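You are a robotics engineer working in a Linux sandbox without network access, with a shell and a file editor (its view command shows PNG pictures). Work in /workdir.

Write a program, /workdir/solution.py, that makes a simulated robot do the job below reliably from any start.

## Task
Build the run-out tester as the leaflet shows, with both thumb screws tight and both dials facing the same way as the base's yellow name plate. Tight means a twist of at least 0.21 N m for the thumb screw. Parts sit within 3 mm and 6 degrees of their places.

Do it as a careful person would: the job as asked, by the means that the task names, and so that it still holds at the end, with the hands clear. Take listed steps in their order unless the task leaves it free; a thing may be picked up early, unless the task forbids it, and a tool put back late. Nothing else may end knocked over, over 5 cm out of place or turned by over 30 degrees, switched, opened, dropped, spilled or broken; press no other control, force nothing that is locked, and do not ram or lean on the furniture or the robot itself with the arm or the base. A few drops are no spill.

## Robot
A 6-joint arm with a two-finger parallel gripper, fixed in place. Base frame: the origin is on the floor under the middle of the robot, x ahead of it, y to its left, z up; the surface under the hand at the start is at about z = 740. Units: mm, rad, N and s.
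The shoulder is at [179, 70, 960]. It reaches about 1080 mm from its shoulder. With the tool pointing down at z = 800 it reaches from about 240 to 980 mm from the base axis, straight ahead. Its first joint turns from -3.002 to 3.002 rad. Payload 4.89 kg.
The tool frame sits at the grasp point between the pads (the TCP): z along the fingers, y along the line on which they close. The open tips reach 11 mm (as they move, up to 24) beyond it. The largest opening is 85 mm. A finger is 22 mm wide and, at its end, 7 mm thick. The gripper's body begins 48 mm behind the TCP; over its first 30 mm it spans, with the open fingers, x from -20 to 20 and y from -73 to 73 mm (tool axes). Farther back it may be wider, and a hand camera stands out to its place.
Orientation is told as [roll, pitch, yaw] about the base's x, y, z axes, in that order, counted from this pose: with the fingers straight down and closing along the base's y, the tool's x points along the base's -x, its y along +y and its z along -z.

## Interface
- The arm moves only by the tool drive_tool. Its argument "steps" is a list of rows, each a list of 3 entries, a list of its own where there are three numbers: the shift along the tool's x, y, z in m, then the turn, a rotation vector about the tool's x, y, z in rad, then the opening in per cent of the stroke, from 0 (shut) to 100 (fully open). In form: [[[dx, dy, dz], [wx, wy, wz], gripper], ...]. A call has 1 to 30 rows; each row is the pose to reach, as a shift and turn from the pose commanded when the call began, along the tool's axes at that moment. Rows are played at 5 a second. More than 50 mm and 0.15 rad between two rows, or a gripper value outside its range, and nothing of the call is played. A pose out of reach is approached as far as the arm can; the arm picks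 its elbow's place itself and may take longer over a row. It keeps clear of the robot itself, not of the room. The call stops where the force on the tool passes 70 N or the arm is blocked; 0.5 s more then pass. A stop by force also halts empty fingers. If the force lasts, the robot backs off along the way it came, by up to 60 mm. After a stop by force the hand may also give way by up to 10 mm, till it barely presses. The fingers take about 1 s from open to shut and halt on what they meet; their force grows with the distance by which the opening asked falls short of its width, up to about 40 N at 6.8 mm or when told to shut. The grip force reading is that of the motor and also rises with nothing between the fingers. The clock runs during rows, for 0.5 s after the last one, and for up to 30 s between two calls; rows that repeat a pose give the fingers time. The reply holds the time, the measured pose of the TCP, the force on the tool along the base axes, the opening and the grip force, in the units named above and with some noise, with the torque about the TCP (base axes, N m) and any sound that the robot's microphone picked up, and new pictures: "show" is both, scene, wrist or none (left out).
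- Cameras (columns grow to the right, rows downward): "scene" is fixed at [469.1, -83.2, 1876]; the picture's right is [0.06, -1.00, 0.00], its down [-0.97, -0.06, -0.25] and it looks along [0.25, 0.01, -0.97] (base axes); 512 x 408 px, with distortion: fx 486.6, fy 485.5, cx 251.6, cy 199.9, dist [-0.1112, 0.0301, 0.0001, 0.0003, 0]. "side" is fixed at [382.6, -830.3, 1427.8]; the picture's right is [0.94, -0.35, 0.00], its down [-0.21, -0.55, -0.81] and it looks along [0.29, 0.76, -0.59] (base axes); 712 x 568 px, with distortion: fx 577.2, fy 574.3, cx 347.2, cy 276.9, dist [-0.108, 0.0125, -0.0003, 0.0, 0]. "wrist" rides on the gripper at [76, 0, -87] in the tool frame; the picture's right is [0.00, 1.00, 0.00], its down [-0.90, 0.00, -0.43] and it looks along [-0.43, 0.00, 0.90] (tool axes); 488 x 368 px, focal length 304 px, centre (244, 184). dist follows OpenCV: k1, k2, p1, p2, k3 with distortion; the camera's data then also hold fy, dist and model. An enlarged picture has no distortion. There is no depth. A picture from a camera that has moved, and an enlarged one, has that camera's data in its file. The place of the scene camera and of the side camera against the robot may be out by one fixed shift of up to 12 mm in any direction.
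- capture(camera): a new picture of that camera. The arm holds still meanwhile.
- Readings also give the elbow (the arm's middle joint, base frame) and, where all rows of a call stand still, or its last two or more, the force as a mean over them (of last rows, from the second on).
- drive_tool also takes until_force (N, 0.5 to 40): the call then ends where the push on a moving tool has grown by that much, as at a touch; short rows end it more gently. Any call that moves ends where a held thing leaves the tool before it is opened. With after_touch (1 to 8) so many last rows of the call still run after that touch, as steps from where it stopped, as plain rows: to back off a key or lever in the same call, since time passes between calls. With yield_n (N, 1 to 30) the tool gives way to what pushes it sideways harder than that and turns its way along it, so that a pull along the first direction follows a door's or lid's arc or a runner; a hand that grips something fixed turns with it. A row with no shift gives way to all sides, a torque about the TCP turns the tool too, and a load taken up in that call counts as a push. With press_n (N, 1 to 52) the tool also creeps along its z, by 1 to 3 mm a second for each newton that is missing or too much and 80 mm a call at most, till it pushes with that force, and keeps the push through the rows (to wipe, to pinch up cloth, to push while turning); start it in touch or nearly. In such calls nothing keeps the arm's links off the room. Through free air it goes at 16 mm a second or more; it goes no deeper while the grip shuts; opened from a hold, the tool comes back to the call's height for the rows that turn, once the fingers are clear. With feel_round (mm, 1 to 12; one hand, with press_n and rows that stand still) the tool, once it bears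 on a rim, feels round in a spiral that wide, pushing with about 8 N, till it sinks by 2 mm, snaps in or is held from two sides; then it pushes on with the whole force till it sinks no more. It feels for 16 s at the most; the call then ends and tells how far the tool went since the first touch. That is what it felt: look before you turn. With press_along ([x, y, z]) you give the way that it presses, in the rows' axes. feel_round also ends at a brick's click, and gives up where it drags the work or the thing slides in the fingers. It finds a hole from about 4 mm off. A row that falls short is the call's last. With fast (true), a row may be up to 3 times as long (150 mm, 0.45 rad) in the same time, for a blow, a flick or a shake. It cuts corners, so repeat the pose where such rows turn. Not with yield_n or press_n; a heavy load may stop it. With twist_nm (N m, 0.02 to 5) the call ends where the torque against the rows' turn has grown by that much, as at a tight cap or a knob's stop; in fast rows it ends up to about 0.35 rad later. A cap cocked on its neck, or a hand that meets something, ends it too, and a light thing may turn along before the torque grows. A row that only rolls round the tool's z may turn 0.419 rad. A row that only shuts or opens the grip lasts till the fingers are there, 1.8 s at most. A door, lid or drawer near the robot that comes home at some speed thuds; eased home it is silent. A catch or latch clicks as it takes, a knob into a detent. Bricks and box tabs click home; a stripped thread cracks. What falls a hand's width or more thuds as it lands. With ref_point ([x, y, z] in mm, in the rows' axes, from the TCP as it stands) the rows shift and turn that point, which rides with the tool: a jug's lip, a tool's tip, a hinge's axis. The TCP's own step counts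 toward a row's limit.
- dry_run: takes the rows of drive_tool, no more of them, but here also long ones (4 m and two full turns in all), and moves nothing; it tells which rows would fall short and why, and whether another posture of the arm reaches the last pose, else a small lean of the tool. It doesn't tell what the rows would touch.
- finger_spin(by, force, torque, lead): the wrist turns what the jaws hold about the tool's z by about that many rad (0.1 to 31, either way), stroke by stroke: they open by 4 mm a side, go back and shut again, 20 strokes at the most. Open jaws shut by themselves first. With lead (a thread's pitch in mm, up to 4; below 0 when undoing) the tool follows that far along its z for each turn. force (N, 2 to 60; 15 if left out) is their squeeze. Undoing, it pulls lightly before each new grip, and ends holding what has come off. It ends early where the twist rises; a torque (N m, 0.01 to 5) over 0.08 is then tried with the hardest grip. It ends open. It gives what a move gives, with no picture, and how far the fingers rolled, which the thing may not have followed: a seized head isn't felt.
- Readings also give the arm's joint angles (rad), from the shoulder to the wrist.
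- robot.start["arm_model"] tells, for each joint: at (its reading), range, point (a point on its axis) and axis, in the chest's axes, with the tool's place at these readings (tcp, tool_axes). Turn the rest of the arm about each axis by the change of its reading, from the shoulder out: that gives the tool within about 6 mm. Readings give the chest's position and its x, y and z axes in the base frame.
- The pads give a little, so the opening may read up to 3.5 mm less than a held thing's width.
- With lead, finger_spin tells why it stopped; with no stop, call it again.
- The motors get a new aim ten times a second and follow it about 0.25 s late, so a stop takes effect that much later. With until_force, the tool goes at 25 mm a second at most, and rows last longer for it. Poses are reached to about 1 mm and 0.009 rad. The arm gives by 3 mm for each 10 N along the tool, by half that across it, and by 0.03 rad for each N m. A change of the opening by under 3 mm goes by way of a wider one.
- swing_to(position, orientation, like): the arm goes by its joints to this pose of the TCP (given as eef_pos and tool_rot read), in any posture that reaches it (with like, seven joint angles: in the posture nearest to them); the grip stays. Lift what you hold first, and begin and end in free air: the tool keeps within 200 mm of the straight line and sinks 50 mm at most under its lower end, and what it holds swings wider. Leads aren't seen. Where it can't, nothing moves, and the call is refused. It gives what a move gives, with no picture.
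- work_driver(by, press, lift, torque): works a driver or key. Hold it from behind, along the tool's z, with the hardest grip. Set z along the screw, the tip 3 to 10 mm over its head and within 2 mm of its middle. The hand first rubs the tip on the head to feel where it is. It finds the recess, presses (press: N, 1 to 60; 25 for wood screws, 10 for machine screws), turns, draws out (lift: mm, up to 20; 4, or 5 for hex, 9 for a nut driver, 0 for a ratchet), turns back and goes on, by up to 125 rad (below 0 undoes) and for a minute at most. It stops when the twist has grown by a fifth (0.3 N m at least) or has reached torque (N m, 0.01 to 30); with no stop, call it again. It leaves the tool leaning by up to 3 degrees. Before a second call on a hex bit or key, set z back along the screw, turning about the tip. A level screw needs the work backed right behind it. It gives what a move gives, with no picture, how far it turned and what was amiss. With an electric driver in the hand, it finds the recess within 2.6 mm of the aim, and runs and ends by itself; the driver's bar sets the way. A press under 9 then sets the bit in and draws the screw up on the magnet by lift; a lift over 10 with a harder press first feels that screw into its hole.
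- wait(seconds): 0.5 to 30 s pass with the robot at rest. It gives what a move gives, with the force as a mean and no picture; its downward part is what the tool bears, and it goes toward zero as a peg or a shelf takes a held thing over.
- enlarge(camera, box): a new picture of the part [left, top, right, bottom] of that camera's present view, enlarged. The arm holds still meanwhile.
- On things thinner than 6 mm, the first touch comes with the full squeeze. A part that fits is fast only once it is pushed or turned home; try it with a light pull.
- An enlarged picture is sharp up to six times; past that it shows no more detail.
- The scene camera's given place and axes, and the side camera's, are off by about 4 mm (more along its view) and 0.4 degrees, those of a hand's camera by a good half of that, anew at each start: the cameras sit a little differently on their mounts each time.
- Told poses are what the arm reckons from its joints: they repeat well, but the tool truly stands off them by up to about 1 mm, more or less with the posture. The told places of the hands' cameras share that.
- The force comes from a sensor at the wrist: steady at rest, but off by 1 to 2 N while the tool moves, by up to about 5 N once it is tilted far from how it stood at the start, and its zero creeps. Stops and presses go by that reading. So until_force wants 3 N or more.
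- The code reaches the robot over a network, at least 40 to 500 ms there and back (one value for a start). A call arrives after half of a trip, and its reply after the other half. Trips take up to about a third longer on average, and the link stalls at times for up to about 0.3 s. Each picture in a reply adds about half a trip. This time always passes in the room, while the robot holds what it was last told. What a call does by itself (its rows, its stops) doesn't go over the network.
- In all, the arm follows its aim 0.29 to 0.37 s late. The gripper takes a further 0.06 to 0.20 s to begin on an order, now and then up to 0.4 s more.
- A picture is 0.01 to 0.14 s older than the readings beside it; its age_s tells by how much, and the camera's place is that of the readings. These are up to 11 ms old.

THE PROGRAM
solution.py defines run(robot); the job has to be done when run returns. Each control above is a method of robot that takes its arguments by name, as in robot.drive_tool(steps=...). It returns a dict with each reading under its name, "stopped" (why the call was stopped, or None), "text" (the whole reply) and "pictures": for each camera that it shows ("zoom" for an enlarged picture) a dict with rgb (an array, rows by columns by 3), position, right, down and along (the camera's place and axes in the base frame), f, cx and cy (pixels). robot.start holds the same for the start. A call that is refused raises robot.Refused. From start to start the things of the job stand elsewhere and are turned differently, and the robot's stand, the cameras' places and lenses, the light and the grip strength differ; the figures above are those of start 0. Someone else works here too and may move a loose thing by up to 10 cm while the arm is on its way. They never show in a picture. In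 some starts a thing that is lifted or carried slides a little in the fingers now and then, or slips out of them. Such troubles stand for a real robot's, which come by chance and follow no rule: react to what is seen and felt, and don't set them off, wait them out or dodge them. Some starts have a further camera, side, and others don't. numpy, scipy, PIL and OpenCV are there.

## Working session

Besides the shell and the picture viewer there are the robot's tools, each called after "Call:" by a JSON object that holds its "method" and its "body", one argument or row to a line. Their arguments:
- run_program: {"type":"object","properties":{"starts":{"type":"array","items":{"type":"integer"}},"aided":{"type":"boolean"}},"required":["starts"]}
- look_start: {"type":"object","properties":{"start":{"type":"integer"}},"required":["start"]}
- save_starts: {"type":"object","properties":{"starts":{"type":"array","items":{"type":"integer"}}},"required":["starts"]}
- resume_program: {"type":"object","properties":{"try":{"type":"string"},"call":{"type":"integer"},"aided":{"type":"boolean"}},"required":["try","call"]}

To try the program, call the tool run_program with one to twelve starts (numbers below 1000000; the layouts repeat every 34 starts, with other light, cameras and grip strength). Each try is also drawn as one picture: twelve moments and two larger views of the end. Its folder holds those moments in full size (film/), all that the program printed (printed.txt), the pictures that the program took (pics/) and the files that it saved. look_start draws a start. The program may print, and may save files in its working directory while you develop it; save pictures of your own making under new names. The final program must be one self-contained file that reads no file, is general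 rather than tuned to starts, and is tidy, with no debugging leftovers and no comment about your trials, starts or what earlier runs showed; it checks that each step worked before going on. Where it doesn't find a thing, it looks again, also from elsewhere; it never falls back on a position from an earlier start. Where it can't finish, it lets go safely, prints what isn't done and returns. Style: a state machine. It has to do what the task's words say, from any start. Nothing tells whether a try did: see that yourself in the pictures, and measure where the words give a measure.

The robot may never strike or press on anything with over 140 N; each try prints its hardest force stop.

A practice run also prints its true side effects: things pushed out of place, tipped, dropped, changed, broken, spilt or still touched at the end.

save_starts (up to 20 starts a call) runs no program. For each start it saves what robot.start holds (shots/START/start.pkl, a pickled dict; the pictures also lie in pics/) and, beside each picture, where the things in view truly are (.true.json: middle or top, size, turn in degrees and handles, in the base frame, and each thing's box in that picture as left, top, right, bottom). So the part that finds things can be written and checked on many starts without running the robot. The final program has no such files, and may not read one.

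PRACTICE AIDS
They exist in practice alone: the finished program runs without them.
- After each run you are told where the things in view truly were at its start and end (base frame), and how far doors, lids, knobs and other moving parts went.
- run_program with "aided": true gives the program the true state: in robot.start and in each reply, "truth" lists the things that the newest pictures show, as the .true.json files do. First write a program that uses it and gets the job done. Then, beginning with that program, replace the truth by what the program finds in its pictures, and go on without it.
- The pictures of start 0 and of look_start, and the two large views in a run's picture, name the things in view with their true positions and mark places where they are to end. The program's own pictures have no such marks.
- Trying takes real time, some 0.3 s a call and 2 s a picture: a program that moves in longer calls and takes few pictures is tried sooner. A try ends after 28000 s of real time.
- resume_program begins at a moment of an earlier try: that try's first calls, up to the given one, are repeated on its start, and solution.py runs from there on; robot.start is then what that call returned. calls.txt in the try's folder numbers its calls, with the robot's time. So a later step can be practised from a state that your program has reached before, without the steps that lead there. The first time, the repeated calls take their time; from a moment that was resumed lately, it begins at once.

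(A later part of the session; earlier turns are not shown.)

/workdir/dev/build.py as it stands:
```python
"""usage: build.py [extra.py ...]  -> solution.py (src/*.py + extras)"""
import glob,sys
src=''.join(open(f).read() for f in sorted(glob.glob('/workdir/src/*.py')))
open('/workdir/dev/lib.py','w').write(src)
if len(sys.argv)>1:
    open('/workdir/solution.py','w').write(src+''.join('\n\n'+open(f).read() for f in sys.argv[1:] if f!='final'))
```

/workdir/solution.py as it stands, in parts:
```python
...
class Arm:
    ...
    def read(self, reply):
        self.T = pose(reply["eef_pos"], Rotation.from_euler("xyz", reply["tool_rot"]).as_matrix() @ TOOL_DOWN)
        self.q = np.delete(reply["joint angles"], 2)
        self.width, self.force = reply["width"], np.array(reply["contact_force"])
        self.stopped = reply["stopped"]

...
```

```bash
cd /workdir; cat src/d_survey.py
```

```text
# ---------------------------------------------------------------- finding things on the table

TABLE_Z = 740.0
MAP_X, MAP_Y, MAP_PIXEL = (300.0, 1160.0), (-780.0, 620.0), 0.7
TABLE_COLOUR = np.array([180.0, 171.0, 152.0])
BEARINGS = 12
LEVEL, LEVEL_TURN = (2, 2, 0.01), (1e-4, 1e-4, 0.03)


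def to_pixels(picture, points):
    """Where points show in a fixed camera's whole picture, with its lens distortion."""
    d = points - picture["position"]
    xy = np.stack([d @ picture["right"], d @ picture["down"]], -1) / (d @ picture["along"])[..., None]
    k1, k2 = picture.get("dist", (0, 0))[:2]
    r2 = (xy ** 2).sum(-1, keepdims=True)
    return xy * (1 + k1 * r2 + k2 * r2 ** 2) * [picture["f"], picture.get("fy", picture["f"])] + [picture["cx"], picture["cy"]]


def view_of(picture):
    axes = Rotation.from_matrix(np.c_[picture["right"], picture["down"], picture["along"]]).as_matrix()
    return View(picture["rgb"], pose(picture["position"], axes), picture["f"], (picture["cx"], picture["cy"]))


def table_grid(step):
    xs, ys = np.arange(MAP_X[1], MAP_X[0], -step) - step / 2, np.arange(MAP_Y[1], MAP_Y[0], -step) - step / 2
    return np.stack(np.broadcast_arrays(xs[:, None], ys, TABLE_Z), -1, dtype=np.float32)


def tile_boxes(picture):
    """Boxes of a fixed camera's picture that, enlarged, cover the table at the map's scale."""
    size = np.array(picture["rgb"].shape[1::-1])
    uv = to_pixels(picture, table_grid(10.0)[3:-3, 3:-3].reshape(-1, 3))
    uv = uv[np.all((uv > 0) & (uv < size), 1)]
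    box = size * MAP_PIXEL * picture["f"] / (picture["position"][2] - TABLE_Z)
    corners = product(*(spaced(a, max(a, b - s), s - 8) for a, b, s in zip(uv.min(0), uv.max(0), box)))
    return [[int(c) for c in (*at, *(at + box))] for at in np.array(list(corners))
            if np.all((uv > at + 4) & (uv < at + box - 4), 1).sum() > 10]


def stitch(whole, tiles):
    """One view, looking straight down from the camera's place, with the table's colour made standard."""
    grid = table_grid(MAP_PIXEL)
    total, weight = np.zeros(grid.shape, np.float32), np.zeros(grid.shape[:2], np.float32)
    for tile in tiles:
        uv = tile.project(grid[::8, ::8])[0]
        rows, columns = np.nonzero(tile.frames(uv))
        if len(rows):
            inner = grid[8 * rows, 8 * columns]
            gain = np.median((sample(whole["rgb"], to_pixels(whole, inner)) + 1.0) / (sample(tile.rgb, uv[rows, columns]) + 1.0), 0)
            area = np.s_[max(8 * rows.min() - 8, 0):8 * rows.max() + 8, max(8 * columns.min() - 8, 0):8 * columns.max() + 8]
            uv = tile.project(grid[area])[0]
            w = np.clip(np.minimum(uv, tile.size - uv).min(-1) - 1, 0, 30) ** 3
            total[area] += sample(tile.rgb, uv) * gain * w[..., None]
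            weight[area] += w
    rgb = total / np.maximum(weight, 1e-6)[..., None]
    middle = (weight > 0) & (abs(grid[..., 0] - 680) < 220) & (abs(grid[..., 1] + 60) < 400)
    rgb *= TABLE_COLOUR / np.median(rgb[middle], 0)
    eye = np.asarray(whole["position"], float)
    centre = (MAP_Y[1] - eye[1]) / MAP_PIXEL, (MAP_X[1] - eye[0]) / MAP_PIXEL
    return View(rgb, pose(eye, np.c_[-EY, -EX, -EZ]), (eye[2] - TABLE_Z) / MAP_PIXEL, centre)


def in_standard_colours(view, things, gain):
    """A hand camera's view with the table's colour made standard, and the gain that did it; gain is a first guess."""
    bare = ~view.cover([h for t in things for h in t.shape.hulls(t.T)] + [h for s, T in view.screens for h in s.hulls(T)], 6)
    if gain is not None:
        bare &= colour_masks((view.rgb * gain).astype(np.float32))["table"]
    if bare.mean() > 0.05 or gain is None:
        gain = TABLE_COLOUR / np.median(view.rgb[bare], 0)
    return View((view.rgb * gain).astype(np.float32), view.T, view.f, view.centre, view.screens), gain


def colour_masks(rgb):
    """Which pixels have which of the things' colours, once the table's colour is standard."""
    h, s, v = cv2.split(cv2.cvtColor(cv2.GaussianBlur(rgb, (0, 0), 0.8), cv2.COLOR_RGB2HSV))
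    beige = (h > 25) & (h < 60) & (s > 0.095) & (s < 0.27)
    return {"black": (v < 90) & (v > 3) & (s < 0.55) & ~(beige & (v > 72)),
            "red": ((h < 12) | (h > 345)) & (s > 0.5) & (v > 45),
            "orange": (h > 12) & (h < 34) & (s > 0.72) & (v > 140),
            "brass": (h > 34) & (h < 60) & (s > 0.38) & (v > 55),
            "wood": (h > 18) & (h < 38) & (s > 0.36) & (s < 0.75) & (v > 70),
            "blue": (h > 200) & (h < 235) & (s > 0.5) & (v > 45),
            "slate": (h > 180) & (h < 250) & (s > 0.07) & (s < 0.42) & (v > 50) & (v < 160),
            "white": (s < 0.1) & (v > 175),
            "steel": ((s < 0.085) | (h > 90) & (h < 300) & (s < 0.2)) & (v > 40),
            "table": beige & (v > 72)}


class Responses:
    """For each of a few bearings, how near each pixel of a view is to an edge of that bearing."""

    def __init__(self, view, spread):
        self.view = view
        du, dv = view.slopes
        uu, vv, uv = (np.einsum("ijk,ijk->ij", a, b) for a, b in ((du, du), (dv, dv), (du, dv)))
        size, angle = np.sqrt(uu + vv), 0.5 * np.arctan2(2 * uv, uu - vv)
        grid = np.stack(np.meshgrid(*(np.arange(0.5, n, dtype=np.float32) for n in view.size)), -1)
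        across = np.stack([np.cos(angle), np.sin(angle)], -1)
        crest = (size >= sample(size, grid + across)) & (size >= sample(size, grid - across))
        self.edges = np.where(crest, np.clip((size - 2.5) / 5, 0, 1), 0).astype(np.float32)
        self.angle, self.spread = angle, spread
        self.maps = np.zeros((BEARINGS, *size.shape), np.uint8)
        self.refresh(np.s_[:, :])

    def refresh(self, area):
        for k in range(BEARINGS):
            aligned = self.edges[area] * np.cos(self.angle[area] - k * np.pi / BEARINGS) ** 10
            near = cv2.GaussianBlur(aligned.astype(np.float32), (0, 0), self.spread) * 2.5 * self.spread
            self.maps[k][area] = 255 * np.minimum(near, 1)

    def blurred(self, spread):
        other = copy(self)
        other.spread, other.maps = spread, np.empty_like(self.maps)
        other.refresh(np.s_[:, :])
        return other

    def forget(self, mask):
        """Takes the edges under a mask out."""
        if mask.any():
            x, y, w, h = cv2.boundingRect(mask.astype(np.uint8))
            self.edges[mask] = 0
            self.refresh(np.s_[max(y - 12, 0):y + h + 12, max(x - 12, 0):x + w + 12])

    def scores(self, shape, T, shifts, screens=()):
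        """How well the thing's outline meets edges, for each of these shifts of it."""
        view = self.view
        points, normals = view.outline(shape, T, screens)
        every = len(points) // 160 + 1
        points, normals = points[::every], normals[::every]
        middle = apply(T, shape.middle)
        moves = np.rint(view.project(middle + shifts)[0] - view.project(middle)[0]).astype(int)
        at = np.floor(view.project(points)[0]).astype(int) + moves[:, None]
        u, v = np.clip(at[..., 0], 0, view.size[0] - 1), np.clip(at[..., 1], 0, view.size[1] - 1)
        k = np.rint(np.arctan2(normals[:, 1], normals[:, 0]) / np.pi * BEARINGS).astype(int) % BEARINGS
        return self.maps[k, v, u].sum(1) / (255 * (len(points) + 8))


def search(shape, poses, responses, radius, step, count=3, screens=()):
    """The best few of these poses, each at its best level shift."""
    shifts, found = level_shifts(radius, step), []
    for T in poses:
        scores = np.mean([r.scores(shape, T, shifts, screens) for r in responses], 0)
        found.append(Fit(shifted(T, shifts[scores.argmax()]), scores.max(), 0))
    return sorted(found, key=lambda f: -f.score)[:count]


def lying(pitch):
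    return rot((90 - pitch) * DEG * EY)


UPRIGHT, UPTURNED = np.eye(3), rot(np.pi * EX)

# The ways in which a thing comes to rest: its rotation, the turns about the vertical
# that differ, their step, and how much better than the usual way this one must fit.
RESTS = {
    BASE: [(UPRIGHT, 360, 1.5, 0)], BRIDGE: [(UPRIGHT, 180, 1.5, 0)], CRADLE: [(UPRIGHT, 180, 3, 0)],
    SCREW_RACK: [(UPRIGHT, 360, 2, 0)], PIN_RACK: [(UPRIGHT, 360, 2, 0)],
    VEE: [(UPRIGHT, 180, 6, 0), (lying(0), 360, 8, 0.05), (UPTURNED, 180, 8, 0.2), (rot(90 * DEG * EX), 360, 8, 0.1)],
    DOWEL: [(UPRIGHT, 1, 1, 0), (lying(0), 180, 8, 0)],
    BAR: [(lying(0), 180, 1.5, 0)],
    STOP: [(UPRIGHT, 1, 1, 0), (lying(0), 360, 6, 0), (UPTURNED, 1, 1, 0.1)],
    PILLAR: [(UPRIGHT, 1, 1, 0), (lying(0), 360, 5, 0)],
    COLLAR: [(UPRIGHT, 1, 1, 0), (lying(0), 360, 12, 0.03), (UPTURNED, 1, 1, 0.05)],
    BUSH: [(UPRIGHT, 1, 1, 0), (lying(0), 360, 12, 0.03), (lying(16), 360, 12, 0.03), (UPTURNED, 1, 1, 0.05)],
    PIN: [(UPRIGHT, 1, 1, 0), (lying(8), 360, 6, 0), (lying(0), 360, 6, 0), (UPTURNED, 1, 1, 0.05)],
    SCREW: [(lying(6), 360, 3, 0), (UPTURNED, 1, 1, 0.1)],
    DIAL: [(rot(-90 * DEG * EX), 360, 3, 0), (rot(90 * DEG * EX), 360, 4, 0.1)],
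}


@dataclass
class Find:
    """A pose that a picture suggests for a thing. The handicap of its way of resting is taken off the score."""
    T: np.ndarray
    score: float
    handicap: float


def resting(shape, R, at, level):
    """The pose with this rotation whose middle is over a point and whose lowest point is at a level."""
    middle = R @ shape.middle
    return pose([at[0] - middle[0], at[1] - middle[1], level - (shape.points @ R[2]).min()], R)


def sunk_share(points, things, depth=2.0):
    """The share of these points that are so deep inside the table or other things."""
    return np.any([points[:, 2] < TABLE_Z - depth] + [t.shape.inside(apply(inv(t.T), points), -depth) for t in things], 0).mean()


def touches(points, things):
    return any(t.shape.inside(apply(inv(t.T), points), 3.5).any() for t in things)


def grown(mask, pixels):
    disc = cv2.getStructuringElement(cv2.MORPH_ELLIPSE, (2 * abs(pixels) + 1,) * 2)
    return (cv2.dilate if pixels > 0 else cv2.erode)(mask.astype(np.uint8), disc) > 0


def blobs(mask, least):
    """The pixel coordinates of each patch of a mask that has at least that many pixels, largest first."""
    _, labels, stats, _ = cv2.connectedComponentsWithStats(mask.astype(np.uint8))
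    found = [np.argwhere(labels[y:y + h, x:x + w] == i)[:, ::-1] + [x + 0.5, y + 0.5]
             for i, (x, y, w, h, area) in enumerate(stats) if i and area >= least]
    return sorted(found, key=len, reverse=True)


def level_shifts(radius, step):
    line = np.arange(-np.floor(radius / step), np.floor(radius / step) + 1) * step
    return np.array([(x, y, 0) for x, y in product(line, line) if np.hypot(x, y) <= radius])


class Chart:
    """A view from above, in standard colours, and what the things found in it so far explain."""

    def __init__(self, view):
        self.pixel = view.project(view.on_level(view.size / 2, TABLE_Z + 10))[1] / view.f
        self.view, self.masks, self.responses = view, colour_masks(view.rgb), Responses(view, max(1.2, 0.5 / self.pixel))
        self.explained = grown(~view.rgb.any(2), 3)
        for shape, T in view.screens:
            self.explained |= view.cover(shape.hulls(T), 5)
        self.responses.forget(self.explained)
        self.things, self.evidence, self.accounts = [], {}, {}

    def table_outline(self):
        uv = np.vstack(blobs(grown(self.masks["table"] & ~self.explained, -4), 20000))
        return self.view.on_level(cv2.convexHull(uv.astype(np.float32))[:, 0], TABLE_Z)

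    def keep_to(self, table):
        self.explained |= ~self.view.cover([table])

    def explain(self, thing, spare=None):
        """Takes a thing out of the view, but for what lies on top of a flat one and for a thing to spare in front of it."""
        view, shape, T = self.view, thing.shape, thing.T
        mask = view.cover(shape.hulls(T), round(2.8 / self.pixel))
        if shape in DECKS:
            block = shape.solids[0]
            own = [ring([x, y, block.size[2]], r + c, [], 3.0)[:, :3] for x, y, r, c in block.holes]
            own = view.cover([apply(T, points) for points in own + [NAME_PLATE] * (shape is BASE)], round(1.5 / self.pixel))
            own |= self.masks[shape.colour] | self.masks["steel"] & ~self.masks["black"] & (shape.colour == "white")
            mask &= own | ~view.cover([apply(T, block.hulls[0][1::2])], -2)
        if spare:
            ahead = spare.points[view.unhidden(spare.points, spare.shape, spare.T, [(shape, T)])]
            mask &= ~(view.cover([ahead] * (len(ahead) > 2), 2) & view.cover(spare.shape.hulls(spare.T), 2))
        self.explained |= mask
        self.responses.forget(grown(mask, -2) | mask & ~grown(~self.explained & ~self.masks["table"], 3))
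        self.things.append(thing)
        self.evidence = {}

    def patches(self, colour, least):
        mask = self.masks[colour] & ~self.explained
        return blobs(grown(grown(grown(mask, 1), -2), 1), least)

    def leftovers(self):
        """The patches that are neither table nor a known thing nor, with their soft edges, shadows."""
        mask = grown(grown(~self.explained & ~self.masks["table"], 1), -round(1 / self.pixel) - 1)
        patches = blobs(grown(mask, round(3 / self.pixel)), 120 / self.pixel ** 2)
        rims = [self.responses.edges[tuple(uv.astype(int).T[::-1])].sum() * self.pixel for uv in patches]
        return [patches[i] for i in np.argsort(rims)[::-1] if rims[i] > 25]

    def has_colour(self, uv, shape):
        """Whether a fair share of these pixels have a colour of a shape."""
        u, v = uv.astype(int).T
        return (self.masks[shape.colour] | self.masks["black"] & shape.trim.any())[v, u].mean() > 0.15

    def tints(self, shape, T):
        """Points of a thing that show its colour, and its bare ones. Steel mirrors the table but where it faces up."""
        points, normals = apply(T, shape.points), shape.normals @ T[:3, :3].T
        facing, up = (unit(self.view.eye - points) * normals).sum(1) > 0.3, normals[:, 2] > 0.6
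        groups = {"black": shape.trim, shape.colour: shape.painted & (up if shape.colour == "steel" else True),
                  "any": ~shape.painted & ~shape.trim & up}
        return {colour: np.random.default_rng(0).permutation(points[facing & group])[:120]
                for colour, group in groups.items() if (facing & group).any()}

    def likeness(self, tints, shifts):
        """How far the points have their colours, from -1 to 1, for each of these shifts."""
        view, table, scores = self.view, self.masks["table"], []
        for colour, points in tints.items():
            if colour not in self.evidence:
                signs = np.where(self.masks.get(colour, ~table), 1, np.where(table, -1, -0.4)) * ~self.explained
                self.evidence[colour] = cv2.GaussianBlur(signs.astype(np.float32), (0, 0), 1.0)
            middle = points.mean(0)
            at = view.project(points)[0] + (view.project(middle + shifts)[0] - view.project(middle)[0])[:, None]
            scores.append(sample(self.evidence[colour], at).mean(1))
        return np.mean(scores or [np.zeros(len(shifts))], 0)

    def levels(self, uv):
        """The heights on which a thing that shows at these pixels may rest."""
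        found = [TABLE_Z]
        for deck in (t for t in self.things if t.shape in DECKS):
            top = deck.T[2, 3] + DECKS[deck.shape]
            local = apply(inv(deck.T), self.view.on_level(uv, top + 8))
            if np.all(abs(local[:, :2]) < deck.shape.high[:2] + 6, 1).mean() > 0.25:
                found.append(top)
        return found

    def guesses(self, shape, uv):
        """Poses of a shape that put its colour on a patch, the likeliest first, each with its kind of rest and its level."""
        found = []
        rotations = [(kind, rot(a * DEG * EZ) @ R) for kind, (R, span, step, _) in enumerate(RESTS[shape])
                     for a in np.arange(0, span, step)]
        for level, (kind, R) in product(self.levels(uv), rotations):
            T = resting(shape, R, self.view.on_level(uv.mean(0), level), level)
            tints = self.tints(shape, T)
            if shape.colour in tints:
                points = tints[shape.colour]
                patch = self.view.on_level(uv, points[:, 2].mean()) - points.mean(0)
                excess = norm(patch - patch.mean(0)).max() - norm(points - points.mean(0)).max()
                shifts = patch.mean(0) + level_shifts(3 + abs(excess), max(1.2, abs(excess) / 9))
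                if excess > 15:
                    shifts = np.vstack([shifts, patch[::len(patch) // 500 + 1]])
                scores = self.likeness(tints, shifts)
                found.append((scores.max(), shifted(T, shifts[scores.argmax()]), kind, level))
        return sorted(found, key=lambda f: -f[0])

    def rating(self, shape, T, shifts=np.zeros((1, 3))):
        return 0.7 * self.responses.scores(shape, T, shifts) + 0.3 * self.likeness(self.tints(shape, T), shifts)

    def confirm(self, thing):
        """Takes a thing out of the view if it shows about where it is thought to be, and tells whether it does."""
        shifts = level_shifts(5.0, 1.0)
        ratings = self.rating(thing.shape, thing.T, shifts)
        if ratings.max() > 0.33:
            self.explain(Thing(thing.shape, shifted(thing.T, shifts[ratings.argmax()])))
        return ratings.max() > 0.33

    def explain_patch(self, shape, uv):
        """The poses of a shape that best account for a patch of its colour, one for each likely kind of rest and level."""
        guesses = self.guesses(shape, uv)
        shifts = level_shifts(18.0, 1.0) if shape in DECKS else level_shifts(5.0, np.clip(1.5 * self.pixel, 0.5, 0.7))
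        rated, best = [], {}
        decks = [t for t in self.things if t.shape in DECKS and t.shape is not shape]
        for rank, (likeness, T, kind, level) in enumerate(guesses):
            if (rank < 150 or RESTS[shape][kind][1] == 1) and likeness > max(guesses[0][0] - 0.35, -0.2):
                scores = self.rating(shape, T, shifts)
                T = shifted(T, shifts[scores.argmax()])
                sunk = min(sunk_share(apply(T, shape.points[::5]), decks), 0.1)
                rated.append((scores.max() - RESTS[shape][kind][3] - sunk, T, (kind, level), sunk))
        rated.sort(key=lambda r: -r[0])
        for rank, (score, T, rest, sunk) in enumerate(rated):
            if rank < (8 if shape.radius > 80 else 3) or rest not in best and score > rated[0][0] - 0.15:
                fitted, handicap = fit(shape, T, [self.view], (3, 3, 0.01), (1e-4, 1e-4, 0.05), 2.0).T, RESTS[shape][rest[0]][3]
                options = [Find(T, score, handicap), Find(fitted, self.rating(shape, fitted)[0] + 0.01 - handicap - sunk, handicap)]
                best[rest] = max(options + [best.get(rest, options[0])], key=lambda f: f.score)
        return list(best.values())

    def find(self, shape, least_score):
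        """The places that a shape may have in what is left of the view, the likeliest first."""
        least, most = PATCH_AREAS[shape]
        found = []
        for uv in [p for p in self.patches(shape.colour, least / self.pixel ** 2) if len(p) * self.pixel ** 2 < most][:14]:
            key = shape, len(uv), *uv[0]
            if key not in self.accounts:
                self.accounts[key] = self.explain_patch(shape, uv)
            found += self.accounts[key]
        return sorted((f for f in found if f.score > least_score), key=lambda f: -f.score)

    def find_leaflet(self):
        """The leaflet is where the edges are densest; it leans away from the robot."""
        near_paper = cv2.blur(self.masks["table"].astype(np.float32), (101, 101))
        density = cv2.blur(self.responses.edges * near_paper, (401, 201))
        at = self.view.on_level(np.unravel_index(density.argmax(), density.shape)[::-1], TABLE_Z + 100)
        poses = [pose([at[0] - 60, at[1], TABLE_Z], rot(a * DEG * EZ) @ rot(lean * DEG * EY))
                 for a, lean in product(np.arange(-20, 20.1, 1.0), (-4, 0, 4))]
        rough = search(LEAFLET, poses, [self.responses.blurred(3.5)], 140, 3.5, 6)
        return max((fit(LEAFLET, f.T, [self.view], (5, 5, 1), (1e-4, 0.05, 0.03), 5.0) for f in rough), key=lambda f: f.score)


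def far_edge(table):
    """The pose of the table's edge that stands against the wall, with x pointing away from the robot."""
    angle = min(np.arange(-15, 15.1, 0.5) * DEG, key=lambda a: np.ptp(table @ heading(a)))
    return pose((table @ heading(angle)).max() * heading(angle) + TABLE_Z * EZ, rot(angle * EZ))


# Flat things on which others may lie, with the height of their tops.
DECKS = {BASE: BASE_TOP, BRIDGE: 12.0, CRADLE: 13.5, SCREW_RACK: 52.0, PIN_RACK: 28.0}
# The least and the most area of its colour that a thing may show, merged with others or partly hidden.
PATCH_AREAS = {BASE: (8000, 60000), BRIDGE: (1200, 15000), SCREW_RACK: (4000, 25000), PIN_RACK: (5000, 25000),
               CRADLE: (500, 9000), DIAL: (400, 3500), VEE: (500, 9000), SCREW: (200, 6000), COLLAR: (90, 2000),
               PIN: (90, 2000), STOP: (100, 3000), BUSH: (80, 3000), PILLAR: (100, 4000), BAR: (120, 4000), DOWEL: (20, 1200)}


def merit(shape, found, charts, others):
    """A fit's score with what the colours add to it, less what it sinks into other things."""
    likeness = np.mean([c.likeness(c.tints(shape, found.T), np.zeros((1, 3))) for c in charts])
    return found.score + 0.3 * likeness - 2 * sunk_share(apply(found.T, shape.points), others)


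def leaning_poses(shape, T, charts):
    """The likeliest poses of a thing that may lie on or against others, from its pose as the first chart has it."""
    middle, step = apply(T, shape.middle), min(2.5 / shape.radius, 6 * DEG)
    sight = unit(charts[0].view.eye - middle)
    rises = np.arange(max(TABLE_Z - apply(T, shape.points)[:, 2].min() - 1, -55), 55, 0.8)
    shifts = (level_shifts(1.7, 0.8)[:, None] + rises[:, None] * sight / sight[2]).reshape(-1, 3)
    tilts = level_shifts(26 * DEG, step)
    if shape.round and abs(T[2, 2]) < 0.7:
        tilts = np.outer(np.arange(-30 * DEG, 30 * DEG, step / 2), unit(np.cross(EZ, T[:3, 2])))
    elif shape is BRIDGE:
        tilts = np.outer(np.arange(-8 * DEG, 8 * DEG, step / 2), T[:3, 1])
    found = []
    for tilt in tilts:
        P = turned_about(T, middle, rot(tilt))
        scores = np.mean([c.rating(shape, P, shifts) for c in charts], 0)
        scores[apply(P, shape.points)[:, 2].min() + shifts[:, 2] < TABLE_Z - 2.5] = -1
        found.append((scores.max(), shifted(P, shifts[scores.argmax()])))
    return [P for _, P in sorted(found, key=lambda f: -f[0])[:5]]


def likeliest_pose(shape, finds, charts, others):
    """Which of the poses that the first chart suggests, or which leaning one near them, all the charts bear out best."""
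    views, screens = [c.view for c in charts], [(t.shape, t.T) for t in others]
    fits = [(fit(shape, f.T, views, LEVEL, LEVEL_TURN, 1.5, screens), f.handicap) for f in finds]
    plain = max(fits, key=lambda pair: merit(shape, pair[0], charts, others) - pair[1])[0]
    for T in leaning_poses(shape, plain.T, charts):
        leaning = fit(shape, T, views, 3, 0.1, 2.0, screens)
        points = apply(leaning.T, shape.points)
        propped = abs(points - apply(plain.T, shape.points))[:, 2].max() > 3 and touches(points, others)
        fits.append((leaning, 0.05 if propped else 0.22))
    return max(fits, key=lambda pair: merit(shape, pair[0], charts, others) - pair[1])[0]


def fit_propped(shape, uv, charts, others):
    """The pose of a thing that shows at these pixels of the first chart and may be propped up in any way."""
    first, rng, poses = charts[0].view, np.random.default_rng(0), []
    for R in Rotation.random(300 if shape.round else 1500, random_state=0).as_matrix():
        T = resting(shape, R, (0, 0), TABLE_Z)
        bulk = apply(T, shape.points.mean(0))
        poses.append(shifted(T, first.on_level(uv.mean(0), bulk[2]) - bulk))
    sight = first.eye - first.on_level(uv.mean(0), TABLE_Z)
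    for radius, rises, step, keep, scatter in ((24, (0, 54), 3.0, 20, 9), (8, (-10, 10), 1.6, 10, 4), (4, (-5, 5), 0.8, 6, 0)):
        responses, rated = [c.responses.blurred(step / c.pixel) for c in charts], []
        for T in poses:
            tints = [c.tints(shape, T) for c in charts]
            for shifts, count in ((level_shifts(radius, step), 1), (np.outer(spaced(*rises, step), sight / sight[2]), len(charts))):
                scores = np.mean([0.6 * r.scores(shape, T, shifts) + 0.4 * c.likeness(t, shifts)
                                  for c, r, t in zip(charts[:count], responses, tints)], 0)
                T = shifted(T, shifts[scores.argmax()])
                tints = [{colour: points + shifts[scores.argmax()] for colour, points in t.items()} for t in tints]
            rated.append(Fit(T, scores.max(), 0))
        best = sorted(rated, key=lambda f: -f.score)[:keep]
        poses = [turned_about(f.T, apply(f.T, shape.points.mean(0)), rot(change * DEG))
                 for f in best for change in rng.normal(0, scatter, (20, 3)) * (np.arange(20) > 0)[:, None]]
    poses = [f.T @ flip for f in best for flip in (np.eye(4), pose(2 * shape.middle, UPTURNED))]
    fits = [fit(shape, T, [c.view for c in charts], 3, 0.1, 2.5, [(t.shape, t.T) for t in others]) for T in poses]
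    return max(fits, key=lambda f: merit(shape, f, charts, others))
```

```bash
cd /workdir; echo 'STOP_AT=lambda job,name: _N["calls"]>900' > /tmp/cfg.py; python3 dev/build.py dev/hooks.py /tmp/cfg.py; python3 dev/build.py; python3 dev/build.py dev/hooks.py /tmp/cfg.py; python3 -c "
import ast;ast.parse(open('solution.py').read())"; wc -l solution.py; tail -3 solution.py
```

```text
2390 solution.py


STOP_AT=lambda job,name: _N["calls"]>900
```

Call:
{"method": "run_program", "body": {
  "starts": [9,0,3,7,8,12,14],
  "aided": true
}}

```text
start 9: the program ran to its end; ended at 1583 s after 512 calls; force stops 0; side effects: none; picture: runs/018_start9/film.png
truly, at the start (base frame, mm): tester base middle [463.0, -21.0, 753.0], turned -157.0 degrees; steel dowel middle [797.0, 289.0, 756.0], turned 39.0 degrees; steel dowel middle [756.0, 363.0, 756.0], turned -169.0 degrees; steel dowel middle [574.0, 371.0, 756.0], turned -168.0 degrees; steel dowel middle [756.0, -29.0, 768.0], turned -50.0 degrees; brass end stop middle [741.0, 19.0, 769.0], turned -61.0 degrees; vee block middle [489.0, 269.0, 757.0], turned 122.0 degrees; vee block middle [829.0, 229.0, 757.0], turned 134.0 degrees; test bar middle [699.0, -35.0, 760.0], turned -90.0 degrees; bridge pillar middle [589.0, -357.0, 776.0], turned -138.0 degrees; bridge pillar middle [484.0, -454.0, 776.0], turned 86.0 degrees; tester bridge middle [767.0, -23.0, 746.0], turned -91.0 degrees; clamp collar middle [826.0, -339.0, 746.0], turned -33.0 degrees; clamp collar middle [527.0, -268.0, 746.0], turned 126.0 degrees; brass stem bush middle [804.0, -281.0, 750.0], turned 29.0 degrees; brass stem bush middle [920.0, -293.0, 750.0], turned 58.0 degrees
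truly, at the end (base frame, mm): tester base middle [463.0, -21.0, 753.0], turned -157.0 degrees; steel dowel middle [517.0, 23.0, 769.0], turned 8.0 degrees; steel dowel middle [394.0, -28.0, 769.0], turned 142.0 degrees; steel dowel middle [532.0, -14.0, 769.0], turned 154.0 degrees; steel dowel middle [410.0, -65.0, 769.0], turned -76.0 degrees; brass end stop middle [553.0, 17.0, 782.0], turned -28.0 degrees; vee block middle [525.0, 5.0, 784.0], turned 23.0 degrees; vee block middle [402.0, -46.0, 784.0], turned -157.0 degrees; test bar middle [463.0, -21.0, 799.0], turned 23.0 degrees; bridge pillar middle [585.0, 30.0, 797.0], turned -95.0 degrees; bridge pillar middle [342.0, -72.0, 797.0], turned 106.0 degrees; tester bridge middle [463.0, -21.0, 833.0], turned 23.0 degrees; clamp collar middle [342.0, -71.0, 841.0], turned 4.0 degrees; clamp collar middle [585.0, 30.0, 841.0], turned -167.0 degrees; brass stem bush middle [497.0, -6.0, 838.0], turned 27.0 degrees; brass stem bush middle [428.0, -36.0, 838.0], turned -159.0 degrees
The run-out tester is built.

start 0: the program ran to its end; ended at 1653 s after 517 calls; force stops 0; side effects: none; picture: runs/018_start0/film.png
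truly, at the start (base frame, mm): tester base middle [748.0, 15.0, 753.0], turned -90.0 degrees; steel dowel middle [776.0, 317.0, 756.0], turned -162.0 degrees; steel dowel middle [800.0, 194.0, 756.0], turned 164.0 degrees; steel dowel middle [940.0, 373.0, 756.0], turned 96.0 degrees; steel dowel middle [678.0, -19.0, 756.0], turned -100.0 degrees; brass end stop middle [664.0, 77.0, 769.0], turned -165.0 degrees; vee block middle [659.0, 274.0, 757.0], turned 157.0 degrees; vee block middle [728.0, 300.0, 757.0], turned -175.0 degrees; test bar middle [884.0, 96.0, 746.0], turned 79.0 degrees; bridge pillar middle [648.0, -104.0, 776.0], turned -114.0 degrees; bridge pillar middle [969.0, -278.0, 776.0], turned -151.0 degrees; tester bridge middle [918.0, 15.0, 746.0], turned -90.0 degrees; clamp collar middle [525.0, -189.0, 746.0], turned -108.0 degrees; clamp collar middle [598.0, -221.0, 746.0], turned 40.0 degrees; brass stem bush middle [720.0, -236.0, 750.0], turned -70.0 degrees; brass stem bush middle [993.0, -389.0, 750.0], turned -60.0 degrees
truly, at the end (base frame, mm): tester base middle [748.0, 15.0, 753.0], turned -90.0 degrees; steel dowel middle [768.0, 81.0, 769.0], turned -171.0 degrees; steel dowel middle [728.0, -51.0, 769.0], turned 83.0 degrees; steel dowel middle [728.0, 81.0, 769.0], turned 86.0 degrees; steel dowel middle [768.0, -51.0, 769.0], turned -109.0 degrees; brass end stop middle [748.0, 112.0, 782.0], turned 115.0 degrees; vee block middle [748.0, 81.0, 784.0], turned 90.0 degrees; vee block middle [748.0, -51.0, 784.0], turned 90.0 degrees; test bar middle [748.0, 15.0, 799.0], turned 90.0 degrees; bridge pillar middle [748.0, 147.0, 797.0], turned -44.0 degrees; bridge pillar middle [748.0, -117.0, 797.0], turned -147.0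 degrees; tester bridge middle [748.0, 15.0, 833.0], turned -90.0 degrees; clamp collar middle [748.0, -116.0, 841.0], turned -169.0 degrees; clamp collar middle [749.0, 147.0, 841.0], turned 168.0 degrees; brass stem bush middle [749.0, 53.0, 838.0], turned -91.0 degrees; brass stem bush middle [749.0, -23.0, 838.0], turned -139.0 degrees
vee block: it has moved
test bar: the bridge is in the way
dial: it has to be pushed clear
The run-out tester is built.

start 3: the program ran to its end; ended at 1799 s after 574 calls; force stops 0; side effects: none; picture: runs/018_start3/film.png
truly, at the start (base frame, mm): tester base middle [695.0, 59.0, 753.0], turned -89.0 degrees; steel dowel middle [883.0, 342.0, 756.0], turned 27.0 degrees; steel dowel middle [832.0, 245.0, 756.0], turned 165.0 degrees; steel dowel middle [804.0, 260.0, 756.0], turned 134.0 degrees; steel dowel middle [716.0, 393.0, 756.0], turned 42.0 degrees; brass end stop middle [700.0, 486.0, 769.0], turned -55.0 degrees; vee block middle [548.0, 219.0, 757.0], turned -12.0 degrees; vee block middle [784.0, 190.0, 757.0], turned -170.0 degrees; test bar middle [501.0, -9.0, 746.0], turned 116.0 degrees; bridge pillar middle [764.0, -202.0, 776.0], turned -114.0 degrees; bridge pillar middle [598.0, 163.0, 776.0], turned -100.0 degrees; tester bridge middle [868.0, 65.0, 746.0], turned -90.0 degrees; clamp collar middle [815.0, -453.0, 746.0], turned -26.0 degrees; clamp collar middle [692.0, -288.0, 746.0], turned 149.0 degrees; brass stem bush middle [602.0, -433.0, 750.0], turned 94.0 degrees; brass stem bush middle [587.0, -376.0, 750.0], turned 146.0 degrees
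truly, at the end (base frame, mm): tester base middle [695.0, 59.0, 753.0], turned -89.0 degrees; steel dowel middle [716.0, -7.0, 769.0], turned 3.0 degrees; steel dowel middle [714.0, 125.0, 769.0], turned -123.0 degrees; steel dowel middle [676.0, -8.0, 769.0], turned -159.0 degrees; steel dowel middle [675.0, 125.0, 769.0], turned 23.0 degrees; brass end stop middle [694.0, 156.0, 782.0], turned 6.0 degrees; vee block middle [696.0, -7.0, 784.0], turned -90.0 degrees; vee block middle [695.0, 125.0, 784.0], turned -90.0 degrees; test bar middle [696.0, 58.0, 799.0], turned 90.0 degrees; bridge pillar middle [697.0, -73.0, 797.0], turned -94.0 degrees; bridge pillar middle [694.0, 191.0, 797.0], turned -50.0 degrees; tester bridge middle [695.0, 59.0, 833.0], turned -89.0 degrees; clamp collar middle [697.0, -74.0, 841.0], turned -76.0 degrees; clamp collar middle [693.0, 191.0, 841.0], turned -102.0 degrees; brass stem bush middle [695.0, 97.0, 838.0], turned 24.0 degrees; brass stem bush middle [696.0, 21.0, 838.0], turned 128.0 degrees
bush: it slipped out
bush: it slipped out
The run-out tester is built.

start 7: the program ran to its end; ended at 1495 s after 515 calls; force stops 0; side effects: none; picture: runs/018_start7/film.png
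truly, at the start (base frame, mm): tester base middle [690.0, 7.0, 753.0], turned -90.0 degrees; steel dowel middle [693.0, 206.0, 756.0], turned 13.0 degrees; steel dowel middle [681.0, 260.0, 756.0], turned -118.0 degrees; steel dowel middle [632.0, 196.0, 756.0], turned -76.0 degrees; steel dowel middle [755.0, 304.0, 756.0], turned 113.0 degrees; brass end stop middle [843.0, 62.0, 769.0], turned 81.0 degrees; vee block middle [553.0, -74.0, 757.0], turned 130.0 degrees; vee block middle [537.0, 69.0, 757.0], turned 154.0 degrees; test bar middle [791.0, 8.0, 760.0], turned -83.0 degrees; bridge pillar middle [630.0, -194.0, 776.0], turned 64.0 degrees; bridge pillar middle [480.0, -8.0, 776.0], turned -40.0 degrees; tester bridge middle [879.0, 9.0, 746.0], turned -87.0 degrees; clamp collar middle [944.0, -387.0, 746.0], turned -16.0 degrees; clamp collar middle [495.0, -400.0, 746.0], turned -129.0 degrees; brass stem bush middle [709.0, -278.0, 750.0], turned -40.0 degrees; brass stem bush middle [718.0, -197.0, 750.0], turned -19.0 degrees
truly, at the end (base frame, mm): tester base middle [690.0, 7.0, 753.0], turned -91.0 degrees; steel dowel middle [671.0, 73.0, 769.0], turned -7.0 degrees; steel dowel middle [710.0, -59.0, 769.0], turned -155.0 degrees; steel dowel middle [711.0, 73.0, 769.0], turned -56.0 degrees; steel dowel middle [670.0, -59.0, 769.0], turned 85.0 degrees; brass end stop middle [692.0, 104.0, 782.0], turned -3.0 degrees; vee block middle [691.0, 73.0, 784.0], turned 89.0 degrees; vee block middle [690.0, -59.0, 784.0], turned 89.0 degrees; test bar middle [690.0, 7.0, 799.0], turned -91.0 degrees; bridge pillar middle [692.0, 140.0, 797.0], turned 144.0 degrees; bridge pillar middle [690.0, -125.0, 797.0], turned -38.0 degrees; tester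 bridge middle [691.0, 7.0, 833.0], turned -90.0 degrees; clamp collar middle [692.0, 139.0, 841.0], turned 98.0 degrees; clamp collar middle [690.0, -125.0, 841.0], turned -167.0 degrees; brass stem bush middle [691.0, -32.0, 838.0], turned -60.0 degrees; brass stem bush middle [692.0, 45.0, 838.0], turned -50.0 degrees
The run-out tester is built.

start 8: the program ran to its end; ended at 1567 s after 522 calls; force stops 0; side effects: none; picture: runs/018_start8/film.png
truly, at the start (base frame, mm): tester base middle [798.0, 15.0, 753.0], turned -90.0 degrees; steel dowel middle [928.0, 448.0, 756.0], turned 127.0 degrees; steel dowel middle [985.0, 382.0, 756.0], turned -26.0 degrees; steel dowel middle [1012.0, 130.0, 746.0], turned -93.0 degrees; steel dowel middle [938.0, 69.0, 756.0], turned -153.0 degrees; brass end stop middle [687.0, 104.0, 769.0], turned -147.0 degrees; vee block middle [693.0, 376.0, 757.0], turned -86.0 degrees; vee block middle [588.0, 167.0, 757.0], turned 135.0 degrees; test bar middle [925.0, -67.0, 746.0], turned -76.0 degrees; bridge pillar middle [575.0, -144.0, 776.0], turned -107.0 degrees; bridge pillar middle [704.0, -281.0, 776.0], turned -86.0 degrees; tester bridge middle [974.0, 8.0, 746.0], turned -92.0 degrees; clamp collar middle [886.0, -106.0, 746.0], turned 100.0 degrees; clamp collar middle [840.0, -376.0, 746.0], turned 180.0 degrees; brass stem bush middle [802.0, -182.0, 750.0], turned -142.0 degrees; brass stem bush middle [560.0, -330.0, 750.0], turned -141.0 degrees
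truly, at the end (base frame, mm): tester base middle [798.0, 15.0, 753.0], turned -90.0 degrees; steel dowel middle [778.0, 81.0, 769.0], turned 106.0 degrees; steel dowel middle [818.0, 80.0, 769.0], turned -46.0 degrees; steel dowel middle [778.0, -51.0, 769.0], turned -102.0 degrees; steel dowel middle [818.0, -51.0, 769.0], turned -161.0 degrees; brass end stop middle [798.0, 114.0, 783.0], turned 124.0 degrees; vee block middle [798.0, -52.0, 784.0], turned -90.0 degrees; vee block middle [798.0, 81.0, 784.0], turned 90.0 degrees; test bar middle [798.0, 19.0, 799.0], turned -90.0 degrees; bridge pillar middle [799.0, 146.0, 797.0], turned -27.0 degrees; bridge pillar middle [798.0, -118.0, 797.0], turned -68.0 degrees; tester bridge middle [798.0, 15.0, 833.0], turned -90.0 degrees; clamp collar middle [799.0, 147.0, 841.0], turned 150.0 degrees; clamp collar middle [799.0, -118.0, 841.0], turned 120.0 degrees; brass stem bush middle [799.0, 53.0, 838.0], turned 58.0 degrees; brass stem bush middle [799.0, -24.0, 838.0], turned -141.0 degrees
bush: the fingers met something
dial: it has to be pushed clear
The run-out tester is built.

start 12: the program ran to its end; ended at 1762 s after 602 calls; force stops 0; side effects: none; picture: runs/018_start12/film.png
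truly, at the start (base frame, mm): tester base middle [529.0, -55.0, 753.0], turned -179.0 degrees; steel dowel middle [756.0, 317.0, 756.0], turned -50.0 degrees; steel dowel middle [887.0, 335.0, 756.0], turned -155.0 degrees; steel dowel middle [733.0, 241.0, 746.0], turned -89.0 degrees; steel dowel middle [773.0, -168.0, 756.0], turned -131.0 degrees; brass end stop middle [774.0, 55.0, 769.0], turned 94.0 degrees; vee block middle [817.0, 76.0, 757.0], turned 1.0 degrees; vee block middle [639.0, 111.0, 757.0], turned 54.0 degrees; test bar middle [573.0, -251.0, 746.0], turned 71.0 degrees; bridge pillar middle [722.0, -369.0, 776.0], turned 8.0 degrees; bridge pillar middle [679.0, -186.0, 776.0], turned 113.0 degrees; tester bridge middle [865.0, -77.0, 746.0], turned -88.0 degrees; clamp collar middle [722.0, -460.0, 746.0], turned -42.0 degrees; clamp collar middle [616.0, -571.0, 746.0], turned 73.0 degrees; brass stem bush middle [731.0, -533.0, 750.0], turned 86.0 degrees; brass stem bush middle [655.0, -376.0, 750.0], turned 148.0 degrees
truly, at the end (base frame, mm): tester base middle [529.0, -55.0, 753.0], turned -179.0 degrees; steel dowel middle [463.0, -36.0, 769.0], turned -169.0 degrees; steel dowel middle [596.0, -74.0, 769.0], turned 176.0 degrees; steel dowel middle [464.0, -76.0, 769.0], turned -94.0 degrees; steel dowel middle [595.0, -34.0, 769.0], turned -180.0 degrees; brass end stop middle [626.0, -53.0, 782.0], turned 105.0 degrees; vee block middle [464.0, -56.0, 784.0], turned -179.0 degrees; vee block middle [596.0, -53.0, 784.0], turned 1.0 degrees; test bar middle [530.0, -55.0, 799.0], turned -179.0 degrees; bridge pillar middle [397.0, -57.0, 797.0], turned 18.0 degrees; bridge pillar middle [661.0, -52.0, 797.0], turned 122.0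 degrees; tester bridge middle [529.0, -55.0, 833.0], turned 1.0 degrees; clamp collar middle [661.0, -52.0, 841.0], turned -1.0 degrees; clamp collar middle [397.0, -57.0, 841.0], turned 168.0 degrees; brass stem bush middle [492.0, -55.0, 838.0], turned 106.0 degrees; brass stem bush middle [568.0, -54.0, 838.0], turned -179.0 degrees
dowel: it has moved
dowel: it is not where it was
thumb screw: it slipped out
thumb screw: the orange pin is in the way
bush: it slipped out
The run-out tester is built.

start 14: the program ran to its end; ended at 1362 s after 499 calls; force stops 0; side effects: none; picture: runs/018_start14/film.png
truly, at the start (base frame, mm): tester base middle [614.0, 10.0, 753.0], turned 178.0 degrees; steel dowel middle [816.0, 133.0, 756.0], turned -98.0 degrees; steel dowel middle [619.0, 248.0, 756.0], turned -23.0 degrees; steel dowel middle [808.0, 440.0, 756.0], turned 91.0 degrees; steel dowel middle [927.0, 315.0, 756.0], turned -39.0 degrees; brass end stop middle [927.0, 250.0, 769.0], turned 27.0 degrees; vee block middle [681.0, 261.0, 757.0], turned -92.0 degrees; vee block middle [682.0, 365.0, 757.0], turned 22.0 degrees; test bar middle [926.0, -86.0, 758.0], turned -91.0 degrees; bridge pillar middle [990.0, -313.0, 776.0], turned 116.0 degrees; bridge pillar middle [858.0, -478.0, 776.0], turned -83.0 degrees; tester bridge middle [929.0, -16.0, 746.0], turned -87.0 degrees; clamp collar middle [575.0, -338.0, 746.0], turned -157.0 degrees; clamp collar middle [607.0, -408.0, 746.0], turned 162.0 degrees; brass stem bush middle [761.0, -513.0, 750.0], turned 95.0 degrees; brass stem bush middle [573.0, -246.0, 750.0], turned -132.0 degrees
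truly, at the end (base frame, mm): tester base middle [614.0, 10.0, 753.0], turned 178.0 degrees; steel dowel middle [680.0, -12.0, 769.0], turned -110.0 degrees; steel dowel middle [681.0, 27.0, 769.0], turned -43.0 degrees; steel dowel middle [550.0, 33.0, 769.0], turned 57.0 degrees; steel dowel middle [548.0, -7.0, 769.0], turned -75.0 degrees; brass end stop middle [711.0, 7.0, 782.0], turned 15.0 degrees; vee block middle [681.0, 8.0, 784.0], turned 178.0 degrees; vee block middle [549.0, 14.0, 784.0], turned -2.0 degrees; test bar middle [615.0, 11.0, 799.0], turned -2.0 degrees; bridge pillar middle [746.0, 5.0, 797.0], turned 126.0 degrees; bridge pillar middle [482.0, 16.0, 798.0], turned -18.0 degrees; tester bridge middle [615.0, 11.0, 833.0], turned -2.0 degrees; clamp collar middle [746.0, 5.0, 841.0], turned -108.0 degrees; clamp collar middle [483.0, 16.0, 842.0], turned -150.0 degrees; brass stem bush middle [761.0, -513.0, 750.0], turned 95.0 degrees; brass stem bush middle [573.0, -246.0, 750.0], turned -132.0 degrees
thumb screw: it slipped out
thumb screw: it has to be pushed clear
thumb screw: it slipped out
thumb screw: the fingers met something
thumb screw: the fingers met something
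thumb screw: the fingers met something
thumb screw: the fingers met something
thumb screw: the fingers met something
thumb screw: the fingers met something
thumb screw: the fingers met something
thumb screw: the fingers met something
thumb screw: the fingers met something
thumb screw: the fingers met something
thumb screw: the fingers met something
thumb screw: the fingers met something
thumb screw: the fingers met something
thumb screw: the fingers met something
thumb screw: the fingers met something
Stopped, as the fingers met something. Not done: thumb screw, orange pin, bush, bush, dial, dial.
```

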